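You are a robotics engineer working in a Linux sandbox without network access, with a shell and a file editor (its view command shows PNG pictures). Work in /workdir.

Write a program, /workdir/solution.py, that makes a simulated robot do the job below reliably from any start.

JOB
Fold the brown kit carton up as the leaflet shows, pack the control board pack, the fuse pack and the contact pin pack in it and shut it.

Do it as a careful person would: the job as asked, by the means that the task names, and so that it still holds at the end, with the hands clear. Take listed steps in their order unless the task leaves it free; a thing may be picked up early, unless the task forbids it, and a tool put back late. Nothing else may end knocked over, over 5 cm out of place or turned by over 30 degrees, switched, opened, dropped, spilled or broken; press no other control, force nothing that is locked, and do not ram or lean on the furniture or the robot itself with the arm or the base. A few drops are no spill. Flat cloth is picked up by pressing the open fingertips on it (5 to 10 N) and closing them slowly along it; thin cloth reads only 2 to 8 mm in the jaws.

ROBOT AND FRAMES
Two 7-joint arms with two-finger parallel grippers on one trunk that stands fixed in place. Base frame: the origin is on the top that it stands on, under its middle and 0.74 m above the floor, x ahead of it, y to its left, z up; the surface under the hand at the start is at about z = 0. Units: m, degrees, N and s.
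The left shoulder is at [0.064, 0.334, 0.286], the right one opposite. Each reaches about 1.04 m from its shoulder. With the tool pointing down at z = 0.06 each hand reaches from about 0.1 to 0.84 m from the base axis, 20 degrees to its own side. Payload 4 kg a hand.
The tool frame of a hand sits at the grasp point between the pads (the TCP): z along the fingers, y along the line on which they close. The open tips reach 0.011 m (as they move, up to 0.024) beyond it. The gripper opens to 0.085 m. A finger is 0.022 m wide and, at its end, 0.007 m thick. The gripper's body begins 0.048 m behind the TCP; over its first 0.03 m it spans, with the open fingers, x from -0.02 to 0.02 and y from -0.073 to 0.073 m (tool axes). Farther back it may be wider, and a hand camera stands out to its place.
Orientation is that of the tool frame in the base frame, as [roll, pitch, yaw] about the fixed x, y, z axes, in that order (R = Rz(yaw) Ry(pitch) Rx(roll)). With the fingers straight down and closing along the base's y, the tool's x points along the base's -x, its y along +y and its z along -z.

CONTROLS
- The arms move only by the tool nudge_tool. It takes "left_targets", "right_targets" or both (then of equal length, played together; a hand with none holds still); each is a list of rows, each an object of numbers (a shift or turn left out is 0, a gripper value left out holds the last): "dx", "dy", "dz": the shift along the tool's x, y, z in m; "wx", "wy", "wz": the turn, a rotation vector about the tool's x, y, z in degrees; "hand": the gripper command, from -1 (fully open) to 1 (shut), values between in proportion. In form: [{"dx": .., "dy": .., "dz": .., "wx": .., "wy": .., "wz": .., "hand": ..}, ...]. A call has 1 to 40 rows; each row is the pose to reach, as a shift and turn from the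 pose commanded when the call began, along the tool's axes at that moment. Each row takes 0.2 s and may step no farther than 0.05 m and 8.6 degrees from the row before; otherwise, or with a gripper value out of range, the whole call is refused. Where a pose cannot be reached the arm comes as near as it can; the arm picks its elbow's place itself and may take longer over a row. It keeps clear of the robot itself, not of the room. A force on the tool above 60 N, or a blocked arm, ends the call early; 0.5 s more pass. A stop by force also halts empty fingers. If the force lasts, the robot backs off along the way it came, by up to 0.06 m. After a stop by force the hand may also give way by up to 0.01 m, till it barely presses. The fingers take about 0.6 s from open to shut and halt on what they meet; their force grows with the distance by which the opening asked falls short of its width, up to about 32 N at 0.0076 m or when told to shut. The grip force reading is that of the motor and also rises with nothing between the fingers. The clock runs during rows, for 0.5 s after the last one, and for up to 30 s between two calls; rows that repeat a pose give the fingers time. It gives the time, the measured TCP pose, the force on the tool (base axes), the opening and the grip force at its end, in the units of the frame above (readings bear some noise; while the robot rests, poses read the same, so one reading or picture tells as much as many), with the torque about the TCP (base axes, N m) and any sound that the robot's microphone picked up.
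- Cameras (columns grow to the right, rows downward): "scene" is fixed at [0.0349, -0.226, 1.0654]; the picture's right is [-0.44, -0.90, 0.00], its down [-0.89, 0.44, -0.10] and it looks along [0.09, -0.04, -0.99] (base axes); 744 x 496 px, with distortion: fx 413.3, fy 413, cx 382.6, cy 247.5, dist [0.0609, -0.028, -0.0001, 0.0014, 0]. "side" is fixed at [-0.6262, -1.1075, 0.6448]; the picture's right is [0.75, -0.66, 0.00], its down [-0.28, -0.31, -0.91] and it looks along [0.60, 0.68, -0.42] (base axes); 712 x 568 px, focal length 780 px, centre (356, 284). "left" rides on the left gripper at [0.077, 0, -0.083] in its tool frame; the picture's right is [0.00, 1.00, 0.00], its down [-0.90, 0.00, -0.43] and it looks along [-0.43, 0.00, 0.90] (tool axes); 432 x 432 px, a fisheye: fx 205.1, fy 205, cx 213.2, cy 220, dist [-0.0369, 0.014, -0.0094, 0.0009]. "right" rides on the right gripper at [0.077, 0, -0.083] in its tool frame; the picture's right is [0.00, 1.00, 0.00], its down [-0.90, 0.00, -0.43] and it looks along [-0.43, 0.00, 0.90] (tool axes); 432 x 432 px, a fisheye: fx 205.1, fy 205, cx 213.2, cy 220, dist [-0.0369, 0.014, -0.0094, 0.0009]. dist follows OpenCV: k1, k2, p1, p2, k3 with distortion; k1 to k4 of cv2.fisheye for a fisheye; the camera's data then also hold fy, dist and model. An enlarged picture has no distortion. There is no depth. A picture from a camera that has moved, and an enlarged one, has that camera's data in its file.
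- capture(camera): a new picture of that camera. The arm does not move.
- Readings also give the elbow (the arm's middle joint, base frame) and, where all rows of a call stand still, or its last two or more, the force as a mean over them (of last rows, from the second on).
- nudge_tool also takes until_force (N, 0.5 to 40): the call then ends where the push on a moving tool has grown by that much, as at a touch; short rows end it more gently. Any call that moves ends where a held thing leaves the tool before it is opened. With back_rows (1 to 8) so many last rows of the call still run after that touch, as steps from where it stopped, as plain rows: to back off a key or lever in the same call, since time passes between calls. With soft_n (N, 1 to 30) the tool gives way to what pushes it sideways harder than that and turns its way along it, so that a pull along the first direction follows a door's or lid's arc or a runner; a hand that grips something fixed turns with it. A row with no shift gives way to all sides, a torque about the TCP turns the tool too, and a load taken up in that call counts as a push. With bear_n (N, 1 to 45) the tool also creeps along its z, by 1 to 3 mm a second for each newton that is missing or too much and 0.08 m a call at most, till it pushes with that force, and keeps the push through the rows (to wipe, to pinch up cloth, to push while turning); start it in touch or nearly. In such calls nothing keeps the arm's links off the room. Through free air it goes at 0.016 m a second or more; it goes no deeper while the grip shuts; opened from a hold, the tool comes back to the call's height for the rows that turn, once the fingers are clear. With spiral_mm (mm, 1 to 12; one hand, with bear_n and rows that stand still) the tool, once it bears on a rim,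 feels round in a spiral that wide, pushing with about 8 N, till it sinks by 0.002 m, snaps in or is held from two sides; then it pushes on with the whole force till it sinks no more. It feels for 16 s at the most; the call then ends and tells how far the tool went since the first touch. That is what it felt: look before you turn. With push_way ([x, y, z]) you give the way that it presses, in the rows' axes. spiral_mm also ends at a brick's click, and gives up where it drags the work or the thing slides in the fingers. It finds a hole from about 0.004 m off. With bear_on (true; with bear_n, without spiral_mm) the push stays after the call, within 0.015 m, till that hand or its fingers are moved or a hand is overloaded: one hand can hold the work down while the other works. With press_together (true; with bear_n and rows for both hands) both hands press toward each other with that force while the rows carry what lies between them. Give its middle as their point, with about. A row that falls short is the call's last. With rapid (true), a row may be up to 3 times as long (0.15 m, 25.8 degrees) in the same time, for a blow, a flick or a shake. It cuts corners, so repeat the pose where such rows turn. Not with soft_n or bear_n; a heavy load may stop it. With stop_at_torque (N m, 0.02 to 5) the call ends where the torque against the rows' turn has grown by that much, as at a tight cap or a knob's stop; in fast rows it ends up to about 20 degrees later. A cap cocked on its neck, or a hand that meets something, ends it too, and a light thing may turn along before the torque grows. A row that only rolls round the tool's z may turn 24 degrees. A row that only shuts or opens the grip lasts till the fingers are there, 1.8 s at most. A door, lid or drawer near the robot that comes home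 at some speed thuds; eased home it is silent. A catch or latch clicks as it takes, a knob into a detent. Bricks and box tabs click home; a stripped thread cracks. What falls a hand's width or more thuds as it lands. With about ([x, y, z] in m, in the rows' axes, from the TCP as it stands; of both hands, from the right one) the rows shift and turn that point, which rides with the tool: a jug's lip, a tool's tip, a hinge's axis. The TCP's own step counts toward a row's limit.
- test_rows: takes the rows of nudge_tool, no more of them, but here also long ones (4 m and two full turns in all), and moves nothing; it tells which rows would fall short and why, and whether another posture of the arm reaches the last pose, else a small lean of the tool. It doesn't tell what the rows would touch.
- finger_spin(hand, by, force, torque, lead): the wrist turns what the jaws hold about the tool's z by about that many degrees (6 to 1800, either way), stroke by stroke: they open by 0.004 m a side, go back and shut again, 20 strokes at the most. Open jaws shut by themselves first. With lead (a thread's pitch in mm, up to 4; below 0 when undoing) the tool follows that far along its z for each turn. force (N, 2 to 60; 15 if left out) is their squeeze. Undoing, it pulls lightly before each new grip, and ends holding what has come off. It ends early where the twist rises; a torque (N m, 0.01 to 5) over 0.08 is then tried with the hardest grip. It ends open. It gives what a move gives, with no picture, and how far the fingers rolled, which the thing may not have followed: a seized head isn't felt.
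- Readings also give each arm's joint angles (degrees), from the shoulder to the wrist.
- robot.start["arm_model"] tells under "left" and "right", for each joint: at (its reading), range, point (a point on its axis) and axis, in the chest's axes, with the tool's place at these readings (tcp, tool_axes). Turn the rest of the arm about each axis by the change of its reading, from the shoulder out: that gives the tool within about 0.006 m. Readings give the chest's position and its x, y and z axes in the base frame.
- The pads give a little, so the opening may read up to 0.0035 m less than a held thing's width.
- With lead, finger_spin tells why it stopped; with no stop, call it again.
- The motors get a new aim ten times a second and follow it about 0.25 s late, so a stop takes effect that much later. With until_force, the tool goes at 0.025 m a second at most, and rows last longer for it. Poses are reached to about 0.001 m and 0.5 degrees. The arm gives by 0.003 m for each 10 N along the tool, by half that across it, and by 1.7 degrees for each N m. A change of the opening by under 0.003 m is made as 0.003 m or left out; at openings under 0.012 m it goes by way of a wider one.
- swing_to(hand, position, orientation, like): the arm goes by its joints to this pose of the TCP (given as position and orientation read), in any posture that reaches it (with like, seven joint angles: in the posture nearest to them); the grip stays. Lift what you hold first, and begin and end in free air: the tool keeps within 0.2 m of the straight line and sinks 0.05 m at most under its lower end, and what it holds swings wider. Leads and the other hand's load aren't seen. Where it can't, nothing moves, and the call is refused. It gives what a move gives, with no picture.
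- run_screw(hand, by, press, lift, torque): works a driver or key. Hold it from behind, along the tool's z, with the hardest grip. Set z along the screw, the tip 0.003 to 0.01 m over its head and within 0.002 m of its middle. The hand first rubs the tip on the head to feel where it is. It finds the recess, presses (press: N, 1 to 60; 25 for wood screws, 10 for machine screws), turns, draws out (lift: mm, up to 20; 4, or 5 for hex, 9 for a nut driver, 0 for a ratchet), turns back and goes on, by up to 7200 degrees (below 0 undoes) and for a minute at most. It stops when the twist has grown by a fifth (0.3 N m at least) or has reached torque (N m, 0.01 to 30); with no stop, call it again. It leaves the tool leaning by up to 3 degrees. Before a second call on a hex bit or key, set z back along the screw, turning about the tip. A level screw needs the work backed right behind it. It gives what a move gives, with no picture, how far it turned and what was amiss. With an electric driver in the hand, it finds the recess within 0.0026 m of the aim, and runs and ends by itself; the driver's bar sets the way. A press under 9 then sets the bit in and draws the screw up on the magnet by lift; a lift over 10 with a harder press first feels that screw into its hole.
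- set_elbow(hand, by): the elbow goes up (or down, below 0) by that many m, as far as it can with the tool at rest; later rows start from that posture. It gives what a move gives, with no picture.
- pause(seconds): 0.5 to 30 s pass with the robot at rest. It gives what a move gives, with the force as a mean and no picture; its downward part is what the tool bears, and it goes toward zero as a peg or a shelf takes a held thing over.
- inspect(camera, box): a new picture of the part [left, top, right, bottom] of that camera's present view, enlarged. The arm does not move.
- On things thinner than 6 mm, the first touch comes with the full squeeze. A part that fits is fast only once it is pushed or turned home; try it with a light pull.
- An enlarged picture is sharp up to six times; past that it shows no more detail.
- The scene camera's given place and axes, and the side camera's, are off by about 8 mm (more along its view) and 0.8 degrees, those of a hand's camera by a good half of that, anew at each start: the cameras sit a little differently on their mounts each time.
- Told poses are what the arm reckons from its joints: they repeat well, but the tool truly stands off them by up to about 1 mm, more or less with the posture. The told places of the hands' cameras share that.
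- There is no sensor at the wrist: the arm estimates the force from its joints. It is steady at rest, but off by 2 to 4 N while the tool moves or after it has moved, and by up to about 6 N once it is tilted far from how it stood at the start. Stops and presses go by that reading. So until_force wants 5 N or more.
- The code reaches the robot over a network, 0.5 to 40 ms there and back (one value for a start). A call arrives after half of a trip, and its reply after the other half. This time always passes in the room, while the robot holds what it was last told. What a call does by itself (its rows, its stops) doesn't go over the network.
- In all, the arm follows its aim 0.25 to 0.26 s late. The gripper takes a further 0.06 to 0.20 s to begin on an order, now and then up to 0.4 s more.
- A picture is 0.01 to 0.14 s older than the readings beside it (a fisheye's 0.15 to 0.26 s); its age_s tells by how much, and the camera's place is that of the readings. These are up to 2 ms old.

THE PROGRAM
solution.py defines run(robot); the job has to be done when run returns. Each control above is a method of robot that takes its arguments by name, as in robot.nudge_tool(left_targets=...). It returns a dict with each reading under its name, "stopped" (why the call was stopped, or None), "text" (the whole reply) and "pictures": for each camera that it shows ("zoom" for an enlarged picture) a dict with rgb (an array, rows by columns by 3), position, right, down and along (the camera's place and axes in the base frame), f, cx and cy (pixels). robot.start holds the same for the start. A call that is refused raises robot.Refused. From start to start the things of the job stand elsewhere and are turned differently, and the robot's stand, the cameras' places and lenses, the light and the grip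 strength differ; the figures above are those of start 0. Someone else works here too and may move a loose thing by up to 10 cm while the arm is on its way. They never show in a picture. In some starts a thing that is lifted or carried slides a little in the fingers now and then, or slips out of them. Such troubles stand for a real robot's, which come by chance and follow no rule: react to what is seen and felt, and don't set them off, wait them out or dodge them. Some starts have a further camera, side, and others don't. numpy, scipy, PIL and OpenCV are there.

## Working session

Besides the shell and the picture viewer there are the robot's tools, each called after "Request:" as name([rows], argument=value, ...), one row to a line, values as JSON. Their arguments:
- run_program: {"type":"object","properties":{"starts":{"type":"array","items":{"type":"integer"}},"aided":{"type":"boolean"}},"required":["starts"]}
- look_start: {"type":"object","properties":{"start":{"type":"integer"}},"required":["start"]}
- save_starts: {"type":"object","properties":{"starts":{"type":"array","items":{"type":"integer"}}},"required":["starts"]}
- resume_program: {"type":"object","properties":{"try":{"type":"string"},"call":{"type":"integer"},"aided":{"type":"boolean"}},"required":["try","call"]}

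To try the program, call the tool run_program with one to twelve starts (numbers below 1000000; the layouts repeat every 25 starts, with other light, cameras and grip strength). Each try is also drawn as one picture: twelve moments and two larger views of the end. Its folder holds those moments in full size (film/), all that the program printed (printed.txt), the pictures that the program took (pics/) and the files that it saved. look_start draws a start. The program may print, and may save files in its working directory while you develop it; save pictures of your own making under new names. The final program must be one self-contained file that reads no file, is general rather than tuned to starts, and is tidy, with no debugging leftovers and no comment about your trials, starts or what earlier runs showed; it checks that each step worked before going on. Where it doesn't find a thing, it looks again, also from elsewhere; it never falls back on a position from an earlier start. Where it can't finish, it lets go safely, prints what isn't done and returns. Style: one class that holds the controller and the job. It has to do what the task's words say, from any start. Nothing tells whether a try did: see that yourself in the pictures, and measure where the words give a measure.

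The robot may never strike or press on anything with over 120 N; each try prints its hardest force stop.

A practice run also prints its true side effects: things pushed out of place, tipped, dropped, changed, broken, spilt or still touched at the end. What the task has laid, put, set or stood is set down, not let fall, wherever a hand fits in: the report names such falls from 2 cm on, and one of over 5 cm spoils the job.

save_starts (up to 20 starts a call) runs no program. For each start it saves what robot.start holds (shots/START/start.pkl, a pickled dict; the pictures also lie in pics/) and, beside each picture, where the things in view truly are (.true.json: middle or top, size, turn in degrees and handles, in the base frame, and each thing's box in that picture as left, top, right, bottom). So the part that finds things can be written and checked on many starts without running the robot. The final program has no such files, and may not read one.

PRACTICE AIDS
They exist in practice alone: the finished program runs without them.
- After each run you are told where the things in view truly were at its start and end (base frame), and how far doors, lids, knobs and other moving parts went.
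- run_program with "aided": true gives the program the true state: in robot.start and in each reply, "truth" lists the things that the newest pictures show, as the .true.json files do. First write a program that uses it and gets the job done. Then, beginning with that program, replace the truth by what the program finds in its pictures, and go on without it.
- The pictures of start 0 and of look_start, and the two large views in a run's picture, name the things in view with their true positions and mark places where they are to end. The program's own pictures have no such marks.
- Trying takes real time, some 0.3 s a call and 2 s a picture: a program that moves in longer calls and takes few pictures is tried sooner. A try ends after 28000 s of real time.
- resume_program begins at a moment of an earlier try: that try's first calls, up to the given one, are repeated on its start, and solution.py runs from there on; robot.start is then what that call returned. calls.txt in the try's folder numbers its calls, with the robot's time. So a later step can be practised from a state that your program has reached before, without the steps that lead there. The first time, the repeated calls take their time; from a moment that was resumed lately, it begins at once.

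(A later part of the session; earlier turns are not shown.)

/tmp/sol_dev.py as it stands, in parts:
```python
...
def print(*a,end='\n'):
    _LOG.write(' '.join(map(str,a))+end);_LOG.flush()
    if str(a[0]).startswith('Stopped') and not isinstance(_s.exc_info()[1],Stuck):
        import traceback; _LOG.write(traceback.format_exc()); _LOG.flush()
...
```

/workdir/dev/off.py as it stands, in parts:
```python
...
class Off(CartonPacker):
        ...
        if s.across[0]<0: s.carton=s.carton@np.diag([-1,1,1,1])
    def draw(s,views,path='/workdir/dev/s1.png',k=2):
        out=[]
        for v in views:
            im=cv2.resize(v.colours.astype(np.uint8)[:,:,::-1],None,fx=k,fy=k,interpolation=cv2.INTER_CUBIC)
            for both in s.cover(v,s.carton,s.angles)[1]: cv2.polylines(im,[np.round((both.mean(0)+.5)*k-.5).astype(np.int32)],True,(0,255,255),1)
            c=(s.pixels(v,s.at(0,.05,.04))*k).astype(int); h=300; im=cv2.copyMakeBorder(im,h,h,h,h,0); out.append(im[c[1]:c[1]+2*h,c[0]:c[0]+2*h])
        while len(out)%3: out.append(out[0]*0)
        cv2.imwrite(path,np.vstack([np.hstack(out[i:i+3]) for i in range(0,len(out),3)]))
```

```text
truly, at the start (base frame, m): brown kit carton middle [0.143, -0.172, 0.002], turned 3.0 degrees; control board pack middle [0.07, 0.226, 0.01], turned -89.0 degrees; brown kit carton inside top [0.143, -0.17, 0.003], turned 3.0 degrees; fuse pack middle [0.29, 0.155, 0.009], turned 168.0 degrees; contact pin pack middle [0.209, -0.434, 0.009], turned 177.0 degrees; brown kit carton right back ear middle [0.253, -0.066, 0.002], turned to 0.0 degrees (shut 90.0, open 0.0); brown kit carton right lid wing middle [0.238, 0.033, 0.002], turned to 0.0 degrees (shut 90.0, open 0.0); brown kit carton right side middle [0.259, -0.166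, 0.002], turned to 0.0 degrees (shut 90.0, open 0.0); brown kit carton lid middle [0.133, 0.024, 0.002], turned to 0.0 degrees (shut 90.0, open 0.0); brown kit carton back wall middle [0.138, -0.071, 0.002], turned to -0.0 degrees (shut 90.0, open 0.0); brown kit carton lid flap middle [0.128, 0.115, 0.002], turned to 0.0 degrees (shut 90.0, open 0.0); brown kit carton right front ear middle [0.264, -0.268, 0.002], turned to -0.0 degrees (shut 90.0, open 0.0); brown kit carton front wall middle [0.148, -0.272, 0.002], turned to -0.0 degrees (shut 90.0, open 0.0); brown kit carton left lid wing middle [0.028, 0.022, 0.002], turned to 0.0 degrees (shut 90.0, open 0.0)
truly, at the end (base frame, m): brown kit carton middle [0.244, 0.154, 0.002], turned -2.0 degrees; control board pack middle [0.21, 0.143, 0.013], turned 88.0 degrees; brown kit carton inside top [0.244, 0.156, 0.003], turned -2.0 degrees; fuse pack middle [0.279, 0.199, 0.012], turned 178.0 degrees; contact pin pack middle [0.281, 0.133, 0.012], turned -92.0 degrees; brown kit carton wall top middle [0.242, 0.08, 0.05], turned to 86.9 degrees (shut 90.0, open 0.0); brown kit carton lid middle [0.245, 0.161, 0.048], turned to 93.8 degrees (shut 90.0, open 0.0); brown kit carton front wall middle [0.242, 0.077, 0.026], turned to 89.4 degrees (shut 90.0, open 0.0); brown kit carton right front ear middle [0.304, 0.078, 0.026], turned to 89.6 degrees (shut 90.0, open 0.0); brown kit carton inner wall middle [0.242, 0.084, 0.026], turned to 92.2 degrees (shut 90.0, open 0.0); brown kit carton back wall middle [0.247, 0.232, 0.026], turned to 87.5 degrees (shut 90.0, open 0.0); brown kit carton lid flap middle [0.242, 0.089, 0.027], turned to 85.9 degrees (shut 90.0, open 0.0); brown kit carton right back ear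 middle [0.312, 0.225, 0.026], turned to 89.5 degrees (shut 90.0, open 0.0); brown kit carton right lid wing middle [0.332, 0.155, 0.03], turned to 89.6 degrees (shut 90.0, open 0.0); brown kit carton left back ear middle [0.182, 0.23, 0.026], turned to 89.4 degrees (shut 90.0, open 0.0); brown kit carton right side middle [0.336, 0.151, 0.026], turned to 89.4 degrees (shut 90.0, open 0.0)
truly, parts that move: brown kit carton right back ear turns from 90 (shut) to 0 (open) degrees: 0 at the start, -54.7 to 145.1 on the way, 89.5 at the end; brown kit carton right lid wing turns from 90 (shut) to 0 (open) degrees: 0 at the start, 0 to 162.3 on the way, 89.6 at the end; brown kit carton right side turns from 90 (shut) to 0 (open) degrees: 0 at the start, 0 to 153.6 on the way, 89.4 at the end; brown kit carton lid turns from 90 (shut) to 0 (open) degrees: 0 at the start, -5.1 to 93.8 on the way, 93.8 at the end; brown kit carton back wall turns from 90 (shut) to 0 (open) degrees: -0 at the start, -4.8 to 90.5 on the way, 87.5 at the end; brown kit carton lid flap turns from 90 (shut) to 0 (open) degrees: 0 at the start, 0 to 105.8 on the way, 85.9 at the end; brown kit carton right front ear turns from 90 (shut) to 0 (open) degrees: -0 at the start, -54.7 to 144.3 on the way, 89.6 at the end; brown kit carton front wall turns from 90 (shut) to 0 (open) degrees: -0 at the start, -0.7 to 90.5 on the way, 89.4 at the end

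start 222: the program ran to its end; ended at 1333 s after 799 calls; force stops 1, the hardest at 60 N; side effects: none; picture: runs/087_start222/film.png
truly, at the start (base frame, m): brown kit carton middle [0.07, -0.162, 0.002], turned -162.0 degrees; control board pack middle [0.161, -0.562, 0.01], turned -57.0 degrees; brown kit carton inside top [0.071, -0.163, 0.003], turned -162.0 degrees; fuse pack middle [0.059, -0.558, 0.009], turned -135.0 degrees; contact pin pack middle [0.023, 0.196, 0.009], turned -175.0 degrees; leaflet middle [0.396, -0.15, 0.133], turned -75.0 degrees; brown kit carton left side middle [0.18, -0.125, 0.002], turned to 0.0 degrees (shut 90.0, open 0.0); tape dispenser middle [0.53, -0.73, 0.036], turned -80.0 degrees; brown kit carton left front ear middle [0.148, -0.028, 0.002], turned to -0.0 degrees (shut 90.0, open 0.0); brown kit carton left back ear middle [0.211, -0.221, 0.002], turned to 0.0 degrees (shut 90.0, open 0.0); brown kit carton left lid wing middle [0.233, -0.318, 0.002], turned to 0.0 degrees (shut 90.0, open 0.0); brown kit carton lid flap middle [0.16, -0.434, 0.002], turned to 0.0 degrees (shut 90.0, open 0.0); clipboard middle [0.46, 0.23, 0.009], turned -87.0 degrees
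truly, at the end (base frame, m): brown kit carton middle [0.184, -0.123, 0.002], turned -169.0 degrees; control board pack middle [0.148, -0.118, 0.013], turned 101.0 degrees; brown kit carton inside top [0.184, -0.125, 0.003], turned -169.0 degrees; fuse pack middle [0.228, -0.166, 0.012], turned 9.0 degrees; contact pin pack middle [0.217, -0.097, 0.012], turned 101.0 degrees; leaflet middle [0.409, -0.147, 0.133], turned -76.0 degrees; clipboard middle [0.461, 0.233, 0.009], turned -88.0 degrees; brown kit carton lid middle [0.185, -0.13, 0.047], turned to 94.8 degrees (shut 90.0, open 0.0); brown kit carton left back ear middle [0.261, -0.183, 0.026], turned to 89.4 degrees (shut 90.0, open 0.0); brown kit carton left lid wing middle [0.27, -0.111, 0.028], turned to 89.6 degrees (shut 90.0, open 0.0); brown kit carton left side middle [0.274, -0.106, 0.026], turned to 89.6 degrees (shut 90.0, open 0.0); brown kit carton back wall middle [0.199, -0.2, 0.026], turned to 87.5 degrees (shut 90.0, open 0.0); brown kit carton wall top middle [0.169, -0.051, 0.05], turned to 87.5 degrees (shut 90.0, open 0.0); brown kit carton left front ear middle [0.231, -0.039, 0.026], turned to 89.6 degrees (shut 90.0, open 0.0); brown kit carton right back ear middle [0.135, -0.208, 0.026], turned to 89.4 degrees (shut 90.0, open 0.0); brown kit carton inner wall middle [0.17, -0.055, 0.026], turned to 91.7 degrees (shut 90.0, open 0.0)
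truly, parts that move: brown kit carton left side turns from 90 (shut) to 0 (open) degrees: 0 at the start, 0 to 154.4 on the way, 89.6 at the end; brown kit carton left front ear turns from 90 (shut) to 0 (open) degrees: -0 at the start, -57.6 to 144.2 on the way, 89.6 at the end; brown kit carton left back ear turns from 90 (shut) to 0 (open) degrees: 0 at the start, -57.5 to 144.8 on the way, 89.4 at the end; brown kit carton left lid wing turns from 90 (shut) to 0 (open) degrees: 0 at the start, 0 to 163 on the way, 89.6 at the end; brown kit carton lid flap turns from 90 (shut) to 0 (open) degrees: 0 at the start, 0 to 104.7 on the way, 84.8 at the end; brown kit carton front wall turns from 90 (shut) to 0 (open) degrees: -0 at the start, -2.6 to 90.6 on the way, 89.4 at the end; brown kit carton wall top turns from 90 (shut) to 0 (open) degrees: -0 at the start, -0 to 89.3 on the way, 87.5 at the end; brown kit carton back wall turns from 90 (shut) to 0 (open) degrees: -0 at the start, -4.2 to 90.5 on the way, 87.5 at the end

start 223: the program ran to its end; ended at 1167 s after 674 calls; force stops 0; side effects: none; picture: runs/087_start223/film.png
truly, at the start (base frame, m): brown kit carton middle [0.176, 0.12, 0.002], turned 26.0 degrees; control board pack middle [0.061, 0.548, 0.01], turned -79.0 degrees; brown kit carton inside top [0.176, 0.122, 0.003], turned 26.0 degrees; fuse pack middle [0.247, 0.546, 0.009], turned -168.0 degrees; contact pin pack middle [0.218, -0.189, 0.009], turned -133.0 degrees; brown kit carton right front ear middle [0.325, 0.079, 0.002], turned to -0.0 degrees (shut 90.0, open 0.0); brown kit carton inner wall middle [0.245, -0.019, 0.002], turned to 0.0 degrees (shut 90.0, open 0.0); brown kit carton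 wall top middle [0.233, 0.005, 0.002], turned to -0.0 degrees (shut 90.0, open 0.0); brown kit carton front wall middle [0.221, 0.03, 0.002], turned to -0.0 degrees (shut 90.0, open 0.0); brown kit carton right side middle [0.28, 0.171, 0.002], turned to 0.0 degrees (shut 90.0, open 0.0); brown kit carton right back ear middle [0.236, 0.261, 0.002], turned to 0.0 degrees (shut 90.0, open 0.0); brown kit carton left front ear middle [0.118, -0.023, 0.002], turned to -0.0 degrees (shut 90.0, open 0.0); brown kit carton back wall middle [0.132, 0.211, 0.002], turned to -0.0 degrees (shut 90.0, open 0.0); brown kit carton left side middle [0.073, 0.069, 0.002], turned to 0.0 degrees (shut 90.0, open 0.0)
truly, at the end (base frame, m): brown kit carton middle [0.243, 0.155, 0.002], turned -1.0 degrees; control board pack middle [0.208, 0.143, 0.013], turned 88.0 degrees; brown kit carton inside top [0.243, 0.156, 0.003], turned -1.0 degrees; fuse pack middle [0.276, 0.2, 0.012], turned 179.0 degrees; contact pin pack middle [0.279, 0.133, 0.012], turned -91.0 degrees; brown kit carton wall top middle [0.241, 0.081, 0.05], turned to 89.6 degrees (shut 90.0, open 0.0); brown kit carton lid middle [0.243, 0.162, 0.048], turned to 93.8 degrees (shut 90.0, open 0.0); brown kit carton front wall middle [0.241, 0.078, 0.026], turned to 89.4 degrees (shut 90.0, open 0.0); brown kit carton right front ear middle [0.304, 0.08, 0.026], turned to 89.6 degrees (shut 90.0, open 0.0); brown kit carton inner wall middle [0.241, 0.085, 0.026], turned to 89.6 degrees (shut 90.0, open 0.0); brown kit carton lid flap middle [0.242, 0.09, 0.027], turned to 85.8 degrees (shut 90.0, open 0.0); brown kit carton back wall middle [0.245, 0.232, 0.026], turned to 87.5 degrees (shut 90.0, open 0.0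); brown kit carton right back ear middle [0.31, 0.227, 0.026], turned to 89.4 degrees (shut 90.0, open 0.0); brown kit carton right lid wing middle [0.33, 0.157, 0.029], turned to 90.3 degrees (shut 90.0, open 0.0); brown kit carton left back ear middle [0.18, 0.23, 0.026], turned to 89.4 degrees (shut 90.0, open 0.0); brown kit carton right side middle [0.335, 0.152, 0.026], turned to 89.4 degrees (shut 90.0, open 0.0)
truly, parts that move: brown kit carton right front ear turns from 90 (shut) to 0 (open) degrees: -0 at the start, -45.6 to 144.2 on the way, 89.6 at the end; brown kit carton inner wall turns from 90 (shut) to 0 (open) degrees: 0 at the start, 0 to 116.7 on the way, 89.6 at the end; brown kit carton wall top turns from 90 (shut) to 0 (open) degrees: -0 at the start, -0 to 90.9 on the way, 89.6 at the end; brown kit carton front wall turns from 90 (shut) to 0 (open) degrees: -0 at the start, -0.4 to 90.6 on the way, 89.4 at the end; brown kit carton right side turns from 90 (shut) to 0 (open) degrees: 0 at the start, 0 to 151.1 on the way, 89.4 at the end; brown kit carton right back ear turns from 90 (shut) to 0 (open) degrees: 0 at the start, -45.6 to 144.6 on the way, 89.4 at the end; brown kit carton left front ear turns from 90 (shut) to 0 (open) degrees: -0 at the start, -55.4 to 146.7 on the way, 90 at the end; brown kit carton back wall turns from 90 (shut) to 0 (open) degrees: -0 at the start, -4.4 to 90.5 on the way, 87.5 at the end
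```

```bash
cd /workdir/runs; cmp ../solution.py /tmp/sol_087.py && echo same; for d in 087_*; do echo "$d printed: $(cat $d/printed.txt | head -c 300)"; done; ls 087_start219 087_start219/film; grep -v -E "(nudge_tool|pause|capture|swing_to|inspect)$" 087_start216/calls.txt 087_start222/calls.txt | head; cat > /tmp/m.py <<'EOF'
import glob,cv2,numpy as np,os
ims=[]
for d in sorted(glob.glob('/workdir/runs/087_*')):
    im=cv2.imread(d+'/film.png'); ims.append((d,im))
print(ims[0][1].shape)
EOF
python3 /tmp/m.py
```

```text
same
087_start212 printed: 
087_start213 printed: 
087_start214 printed: 
087_start215 printed: 
087_start216 printed: 
087_start217 printed: 
087_start218 printed: 
087_start219 printed: 
087_start220 printed: 
087_start221 printed: 
087_start222 printed: 
087_start223 printed: 
087_start219:
calls.txt
film
film.png
pics
printed.txt
solution.py

087_start219/film:
00_0s.png
01_43s.png
02_90s.png
03_151s.png
04_227s.png
05_318s.png
06_498s.png
07_652s.png
08_807s.png
09_1007s.png
10_1146s.png
11_1330s.png
(1000, 1280, 3)
```

View /workdir/runs/087_start219/film.png

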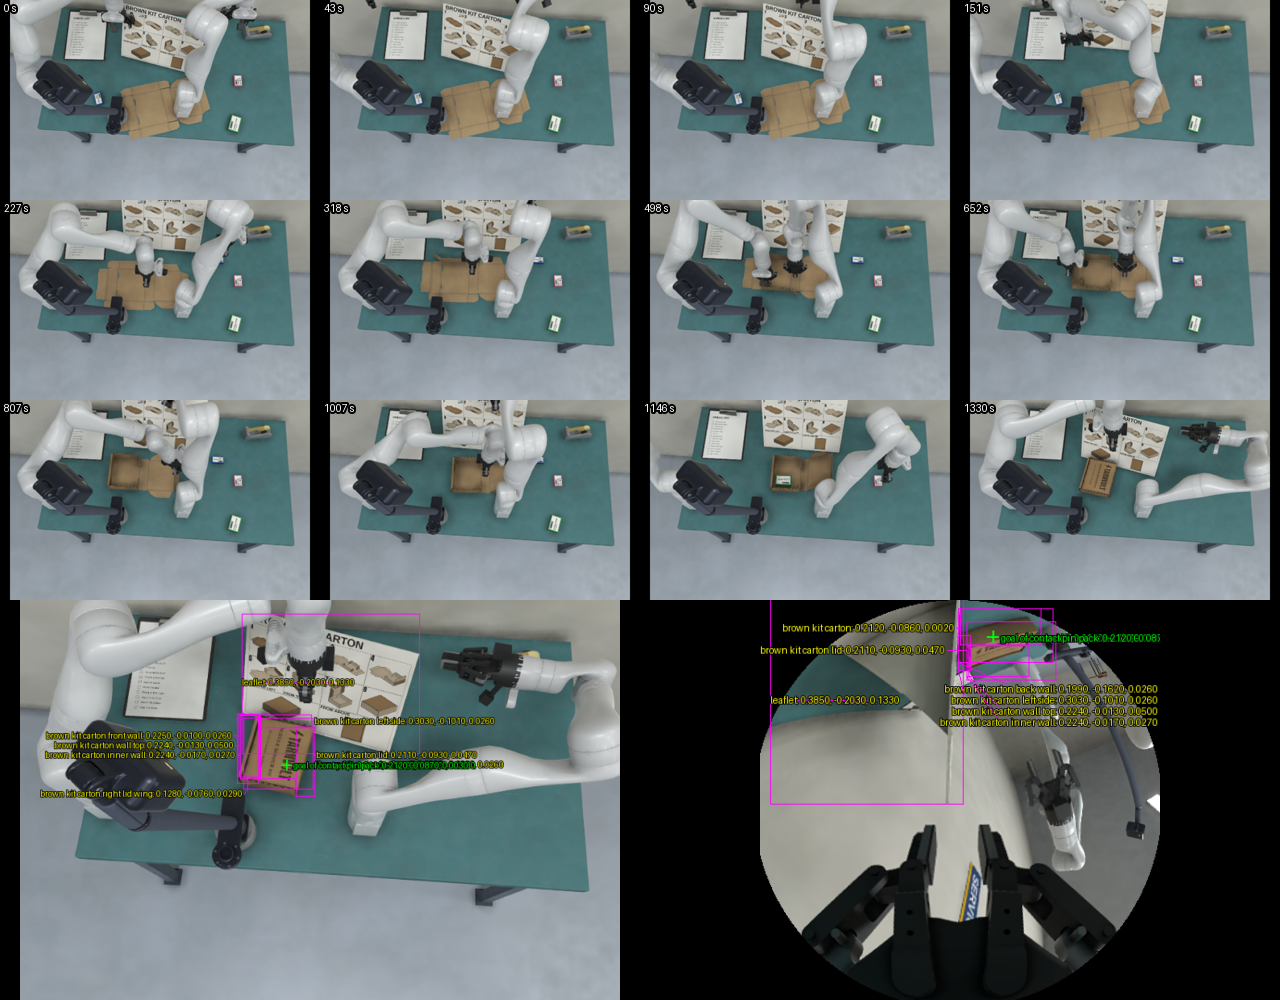

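```bash
cd /workdir/runs; cat > /tmp/m.py <<'EOF'
import glob,cv2,numpy as np,os
def grid(ims,cols):
    h,w=ims[0].shape[:2]; S=np.zeros((h*((len(ims)+cols-1)//cols),w*cols,3),np.uint8)
    for k,i in enumerate(ims): S[k//cols*h:k//cols*h+h,k%cols*w:k%cols*w+w]=cv2.resize(i,(w,h))
    return S
ends=[]
for d in sorted(glob.glob('/workdir/runs/087_*')):
    im=cv2.resize(cv2.imread(sorted(glob.glob(d+'/film/*.png'))[-1]),(480,320)); cv2.putText(im,d[-3:],(5,22),0,.8,(0,0,255),2); ends.append(im)
cv2.imwrite('/workdir/dev/s1.png',grid(ends,4))
F=sorted(glob.glob('/workdir/runs/087_start219/pics/*.png'),key=lambda f:int(os.path.basename(f).split('_')[0]))[-14:-2]
ims=[]
for f in F:
    im=cv2.resize(cv2.imread(f),(330,330)); cv2.putText(im,os.path.basename(f)[:-4],(5,18),0,.6,(0,0,255),2); ims.append(im)
cv2.imwrite('/workdir/dev/s2.png',grid(ims,4))
EOF
python3 /tmp/m.py
```

```text
(no output)
```

View /workdir/dev/s1.png

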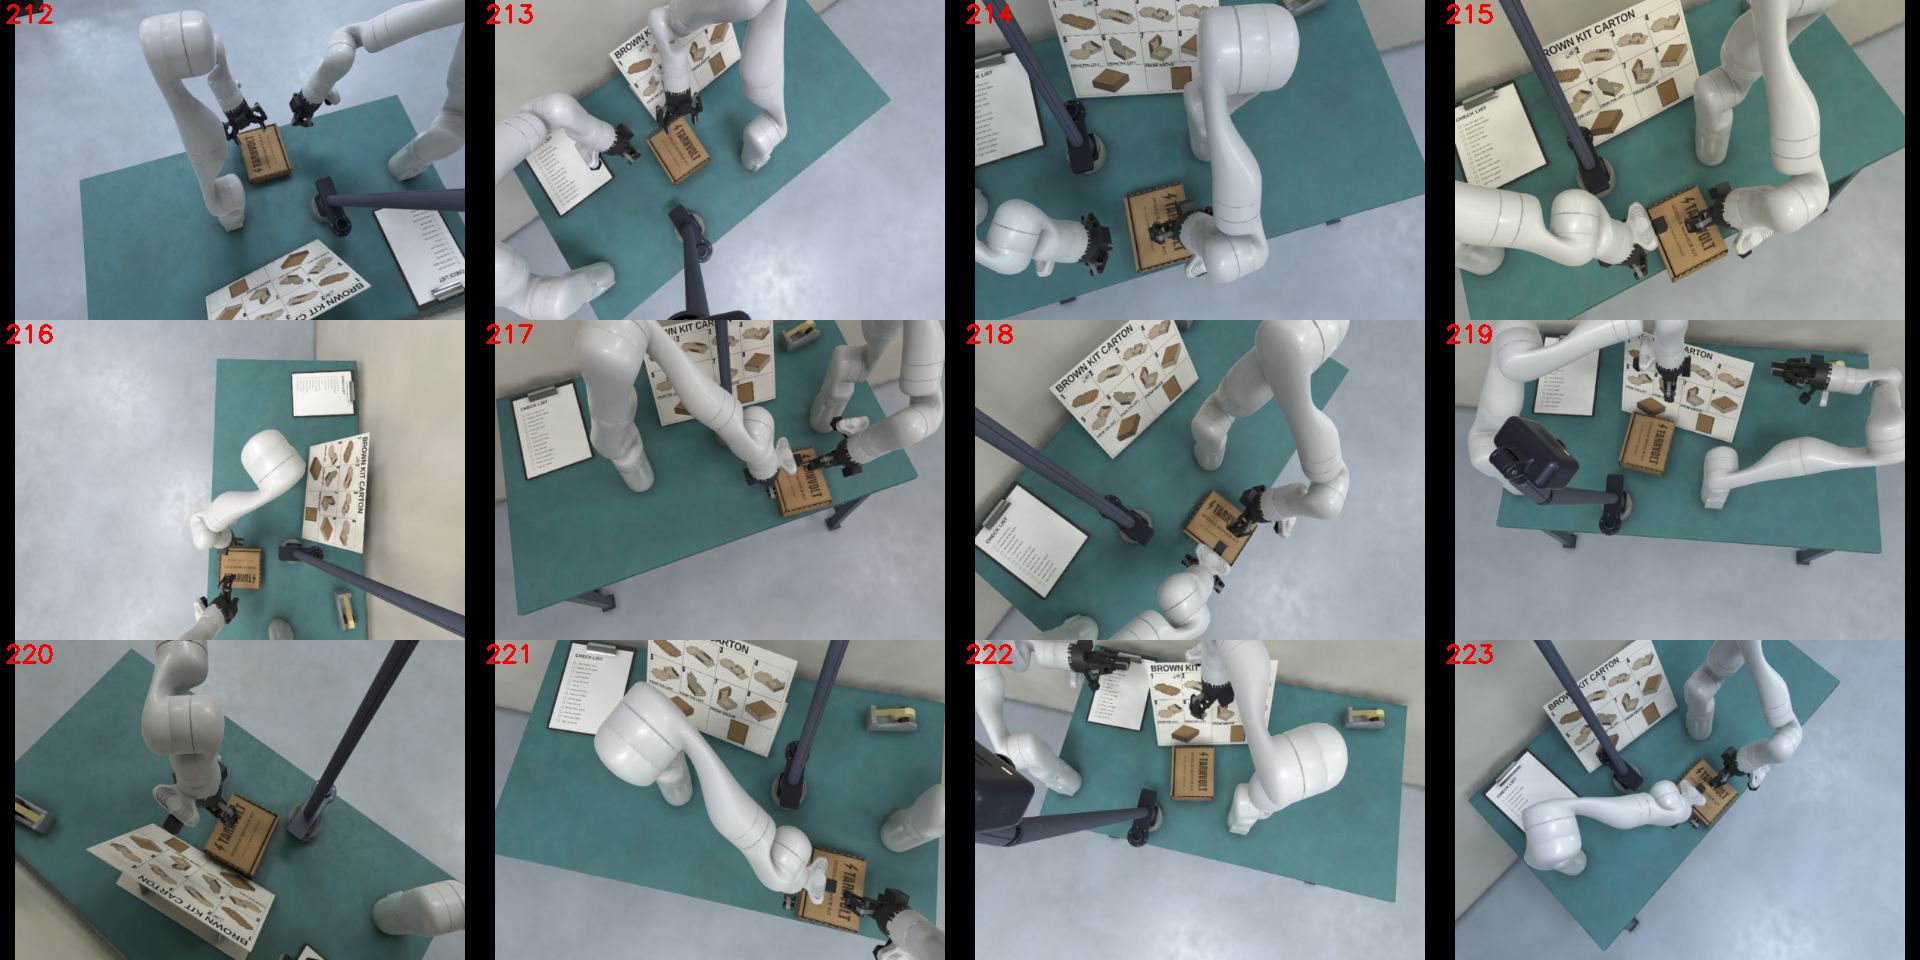

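View /workdir/dev/s2.png

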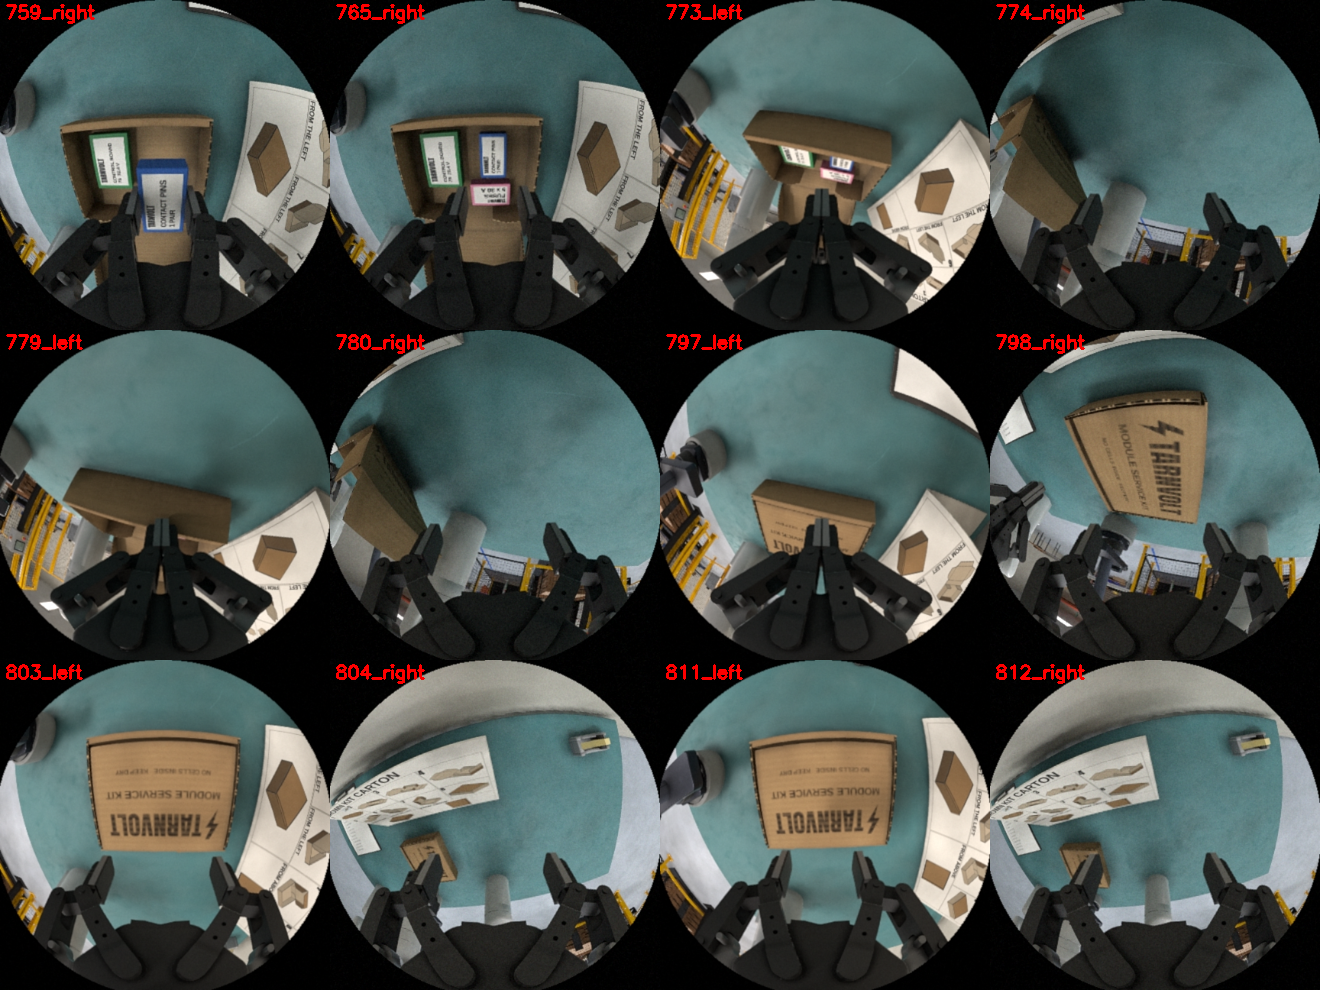

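```bash
cd /workdir; cmp solution.py /tmp/sol_087.py && echo same
```

```text
same
```

Request:
run_program(starts=[224,225,226,227,228,229,230,231,232,233,234,235])

```text
start 224: the program ran to its end; ended at 1101 s after 630 calls; force stops 0; side effects: none; picture: runs/088_start224/film.png
truly, at the start (base frame, m): brown kit carton middle [0.267, -0.297, 0.002], turned 0.0 degrees; control board pack middle [0.16, 0.127, 0.01], turned -17.0 degrees; brown kit carton inside top [0.267, -0.295, 0.003], turned 0.0 degrees; fuse pack middle [0.277, 0.152, 0.009], turned -33.0 degrees; contact pin pack middle [0.186, -0.57, 0.009], turned 107.0 degrees; brown kit carton right lid wing middle [0.372, -0.097, 0.002], turned to 0.0 degrees (shut 90.0, open 0.0); brown kit carton lid flap middle [0.266, -0.01, 0.002], turned to 0.0 degrees (shut 90.0, open 0.0); brown kit carton lid middle [0.266, -0.101, 0.002], turned to 0.0 degrees (shut 90.0, open 0.0); brown kit carton right back ear middle [0.382, -0.196, 0.002], turned to 0.0 degrees (shut 90.0, open 0.0); brown kit carton right front ear middle [0.383, -0.399, 0.002], turned to -0.0 degrees (shut 90.0, open 0.0); brown kit carton back wall middle [0.267, -0.196, 0.002], turned to -0.0 degrees (shut 90.0, open 0.0); brown kit carton left lid wing middle [0.161, -0.098, 0.002], turned to 0.0 degrees (shut 90.0, open 0.0); brown kit carton inner wall middle [0.268, -0.452, 0.002], turned to 0.0 degrees (shut 90.0, open 0.0); brown kit carton wall top middle [0.268, -0.425, 0.002], turned to -0.0 degrees (shut 90.0, open 0.0); brown kit carton front wall middle [0.268, -0.398, 0.002], turned to -0.0 degrees (shut 90.0, open 0.0); brown kit carton right side middle [0.383, -0.296, 0.002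], turned to 0.0 degrees (shut 90.0, open 0.0)
truly, at the end (base frame, m): brown kit carton middle [0.244, 0.152, 0.002], turned 0.0 degrees; control board pack middle [0.211, 0.136, 0.013], turned -90.0 degrees; brown kit carton inside top [0.244, 0.154, 0.003], turned 0.0 degrees; fuse pack middle [0.279, 0.197, 0.012], turned 0.0 degrees; contact pin pack middle [0.284, 0.129, 0.012], turned -90.0 degrees; brown kit carton wall top middle [0.244, 0.078, 0.05], turned to 86.3 degrees (shut 90.0, open 0.0); brown kit carton lid middle [0.244, 0.159, 0.048], turned to 93.5 degrees (shut 90.0, open 0.0); brown kit carton right front ear middle [0.307, 0.079, 0.026], turned to 89.6 degrees (shut 90.0, open 0.0); brown kit carton front wall middle [0.244, 0.075, 0.026], turned to 89.4 degrees (shut 90.0, open 0.0); brown kit carton inner wall middle [0.244, 0.082, 0.026], turned to 92.8 degrees (shut 90.0, open 0.0); brown kit carton lid flap middle [0.244, 0.087, 0.027], turned to 86.2 degrees (shut 90.0, open 0.0); brown kit carton back wall middle [0.244, 0.23, 0.026], turned to 87.6 degrees (shut 90.0, open 0.0); brown kit carton right back ear middle [0.309, 0.226, 0.026], turned to 89.4 degrees (shut 90.0, open 0.0); brown kit carton right lid wing middle [0.331, 0.157, 0.03], turned to 89.8 degrees (shut 90.0, open 0.0); brown kit carton left back ear middle [0.179, 0.225, 0.026], turned to 89.4 degrees (shut 90.0, open 0.0); brown kit carton right side middle [0.336, 0.152, 0.026], turned to 89.4 degrees (shut 90.0, open 0.0)
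truly, parts that move: brown kit carton right lid wing turns from 90 (shut) to 0 (open) degrees: 0 at the start, 0 to 162.7 on the way, 89.8 at the end; brown kit carton lid flap turns from 90 (shut) to 0 (open) degrees: 0 at the start, 0 to 106.4 on the way, 86.2 at the end; brown kit carton lid turns from 90 (shut) to 0 (open) degrees: 0 at the start, -0.5 to 93.5 on the way, 93.5 at the end; brown kit carton right back ear turns from 90 (shut) to 0 (open) degrees: 0 at the start, -58.7 to 145 on the way, 89.4 at the end; brown kit carton right front ear turns from 90 (shut) to 0 (open) degrees: -0 at the start, -58.8 to 146.1 on the way, 89.6 at the end; brown kit carton back wall turns from 90 (shut) to 0 (open) degrees: -0 at the start, -6.9 to 90.5 on the way, 87.6 at the end; brown kit carton left lid wing turns from 90 (shut) to 0 (open) degrees: 0 at the start, 0 to 164.3 on the way, 96.6 at the end; brown kit carton inner wall turns from 90 (shut) to 0 (open) degrees: 0 at the start, 0 to 125.5 on the way, 92.8 at the end

start 225: the program ran to its end; ended at 1697 s after 1032 calls; force stops 3, the hardest at 65 N; side effects: none; picture: runs/088_start225/film.png
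truly, at the start (base frame, m): brown kit carton middle [0.041, -0.162, 0.002], turned 162.0 degrees; control board pack middle [0.078, -0.583, 0.01], turned 160.0 degrees; brown kit carton inside top [0.041, -0.163, 0.003], turned 162.0 degrees; fuse pack middle [0.21, -0.624, 0.009], turned -76.0 degrees; contact pin pack middle [0.181, 0.044, 0.009], turned -155.0 degrees; brown kit carton left front ear middle [0.183, -0.099, 0.002], turned to -0.0 degrees (shut 90.0, open 0.0); leaflet middle [0.388, -0.327, 0.133], turned -109.0 degrees; brown kit carton left side middle [0.152, -0.197, 0.002], turned to 0.0 degrees (shut 90.0, open 0.0); brown kit carton inner wall middle [0.088, -0.014, 0.002], turned to -0.0 degrees (shut 90.0, open 0.0); brown kit carton wall top middle [0.08, -0.04, 0.002], turned to -0.0 degrees (shut 90.0, open 0.0); clipboard middle [0.46, 0.23, 0.009], turned -87.0 degrees; brown kit carton front wall middle [0.072, -0.066, 0.002], turned to -0.0 degrees (shut 90.0, open 0.0); tape dispenser middle [0.53, -0.73, 0.036], turned -80.0 degrees; brown kit carton left back ear middle [0.121, -0.292, 0.002], turned to 0.0 degrees (shut 90.0, open 0.0)
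truly, at the end (base frame, m): brown kit carton middle [0.183, -0.093, 0.002], turned 172.0 degrees; control board pack middle [0.078, -0.583, 0.01], turned 160.0 degrees; brown kit carton inside top [0.183, -0.095, 0.003], turned 172.0 degrees; fuse pack middle [0.21, -0.624, 0.009], turned -76.0 degrees; contact pin pack middle [0.35, -0.629, 0.009], turned 90.0 degrees; brown kit carton left back ear middle [0.279, -0.183, 0.034], turned to 82.7 degrees (shut 90.0, open 0.0); brown kit carton inner wall middle [0.188, -0.054, 0.055], turned to 23.0 degrees (shut 90.0, open 0.0); brown kit carton right back ear middle [0.067, -0.154, 0.034], turned to 82.5 degrees (shut 90.0, open 0.0); brown kit carton back wall middle [0.169, -0.193, 0.002], turned to -0.0 degrees (shut 90.0, open 0.0); brown kit carton lid middle [0.156, -0.287, 0.002], turned to 0.0 degrees (shut 90.0, open 0.0); leaflet middle [0.388, -0.327, 0.133], turned -109.0 degrees; brown kit carton wall top middle [0.192, -0.028, 0.051], turned to 49.9 degrees (shut 90.0, open 0.0); brown kit carton left lid wing middle [0.26, -0.305, 0.002], turned to 0.8 degrees (shut 90.0, open 0.0); brown kit carton right lid wing middle [0.051, -0.276, 0.002], turned to 0.8 degrees (shut 90.0, open 0.0); brown kit carton left side middle [0.297, -0.108, 0.008], turned to 16.1 degrees (shut 90.0, open 0.0); brown kit carton front wall middle [0.193, -0.021, 0.025], turned to 99.5 degrees (shut 90.0, open 0.0)
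truly, parts that move: brown kit carton left front ear turns from 90 (shut) to 0 (open) degrees: -0 at the start, -59.7 to 160.5 on the way, 54.6 at the end; brown kit carton left side turns from 90 (shut) to 0 (open) degrees: 0 at the start, 0 to 155 on the way, 16.1 at the end; brown kit carton inner wall turns from 90 (shut) to 0 (open) degrees: -0 at the start, -0 to 118.2 on the way, 23 at the end; brown kit carton wall top turns from 90 (shut) to 0 (open) degrees: -0 at the start, -0.2 to 103.7 on the way, 49.9 at the end; brown kit carton front wall turns from 90 (shut) to 0 (open) degrees: -0 at the start, -0.3 to 142.2 on the way, 99.5 at the end; brown kit carton left back ear turns from 90 (shut) to 0 (open) degrees: 0 at the start, -59.6 to 145.1 on the way, 82.7 at the end; brown kit carton back wall turns from 90 (shut) to 0 (open) degrees: -0 at the start, -7 to 6.7 on the way, -0 at the end; brown kit carton left lid wing turns from 90 (shut) to 0 (open) degrees: 0 at the start, 0 to 0.8 on the way, 0.8 at the end
Stopped, since the carton is not to be seen as it should be. Not done: folding the rim, folding the flap, folding the near wing, folding the far wing, folding the back, making room to shut the carton, packing the control board pack, packing the fuse pack, packing the contact pin pack, shutting the carton, setting the carton clear.

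start 226: the program ran to its end; ended at 1072 s after 596 calls; force stops 0; side effects: none; picture: runs/088_start226/film.png
truly, at the start (base frame, m): brown kit carton middle [0.161, 0.152, 0.002], turned 4.0 degrees; control board pack middle [0.086, 0.583, 0.01], turned 41.0 degrees; brown kit carton inside top [0.16, 0.154, 0.003], turned 4.0 degrees; fuse pack middle [0.269, 0.558, 0.009], turned -89.0 degrees; contact pin pack middle [0.149, -0.259, 0.009], turned -54.0 degrees; brown kit carton right front ear middle [0.284, 0.059, 0.002], turned to -0.0 degrees (shut 90.0, open 0.0); brown kit carton right side middle [0.276, 0.161, 0.002], turned to 0.0 degrees (shut 90.0, open 0.0); brown kit carton inner wall middle [0.173, -0.003, 0.002], turned to 0.0 degrees (shut 90.0, open 0.0); brown kit carton wall top middle [0.171, 0.024, 0.002], turned to -0.0 degrees (shut 90.0, open 0.0); brown kit carton front wall middle [0.168, 0.051, 0.002], turned to -0.0 degrees (shut 90.0, open 0.0); brown kit carton right lid wing middle [0.25, 0.359, 0.002], turned to 0.0 degrees (shut 90.0, open 0.0); brown kit carton right back ear middle [0.268, 0.261, 0.002], turned to 0.0 degrees (shut 90.0, open 0.0); brown kit carton lid flap middle [0.138, 0.438, 0.002], turned to 0.0 degrees (shut 90.0, open 0.0); brown kit carton left front ear middle [0.053, 0.041, 0.002], turned to -0.0 degrees (shut 90.0, open 0.0); brown kit carton back wall middle [0.153, 0.252, 0.002], turned to -0.0 degrees (shut 90.0, open 0.0); brown kit carton lid middle [0.145, 0.348, 0.002], turned to 0.0 degrees (shut 90.0, open 0.0)
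truly, at the end (base frame, m): brown kit carton middle [0.242, 0.158, 0.002], turned 0.0 degrees; control board pack middle [0.208, 0.142, 0.013], turned -91.0 degrees; brown kit carton inside top [0.242, 0.16, 0.003], turned 0.0 degrees; fuse pack middle [0.277, 0.206, 0.012], turned -178.0 degrees; contact pin pack middle [0.281, 0.137, 0.012], turned -91.0 degrees; brown kit carton wall top middle [0.242, 0.085, 0.05], turned to 84.1 degrees (shut 90.0, open 0.0); brown kit carton lid middle [0.242, 0.165, 0.048], turned to 93.9 degrees (shut 90.0, open 0.0); brown kit carton front wall middle [0.242, 0.081, 0.026], turned to 89.4 degrees (shut 90.0, open 0.0); brown kit carton right front ear middle [0.304, 0.085, 0.026], turned to 89.6 degrees (shut 90.0, open 0.0); brown kit carton inner wall middle [0.242, 0.088, 0.027], turned to 95.0 degrees (shut 90.0, open 0.0); brown kit carton back wall middle [0.242, 0.236, 0.026], turned to 87.5 degrees (shut 90.0, open 0.0); brown kit carton lid flap middle [0.242, 0.093, 0.026], turned to 85.8 degrees (shut 90.0, open 0.0); brown kit carton right back ear middle [0.307, 0.232, 0.026], turned to 89.4 degrees (shut 90.0, open 0.0); brown kit carton right lid wing middle [0.329, 0.162, 0.029], turned to 90.0 degrees (shut 90.0, open 0.0); brown kit carton left back ear middle [0.177, 0.232, 0.026], turned to 89.4 degrees (shut 90.0, open 0.0); brown kit carton right side middle [0.334, 0.158, 0.026], turned to 89.4 degrees (shut 90.0, open 0.0)
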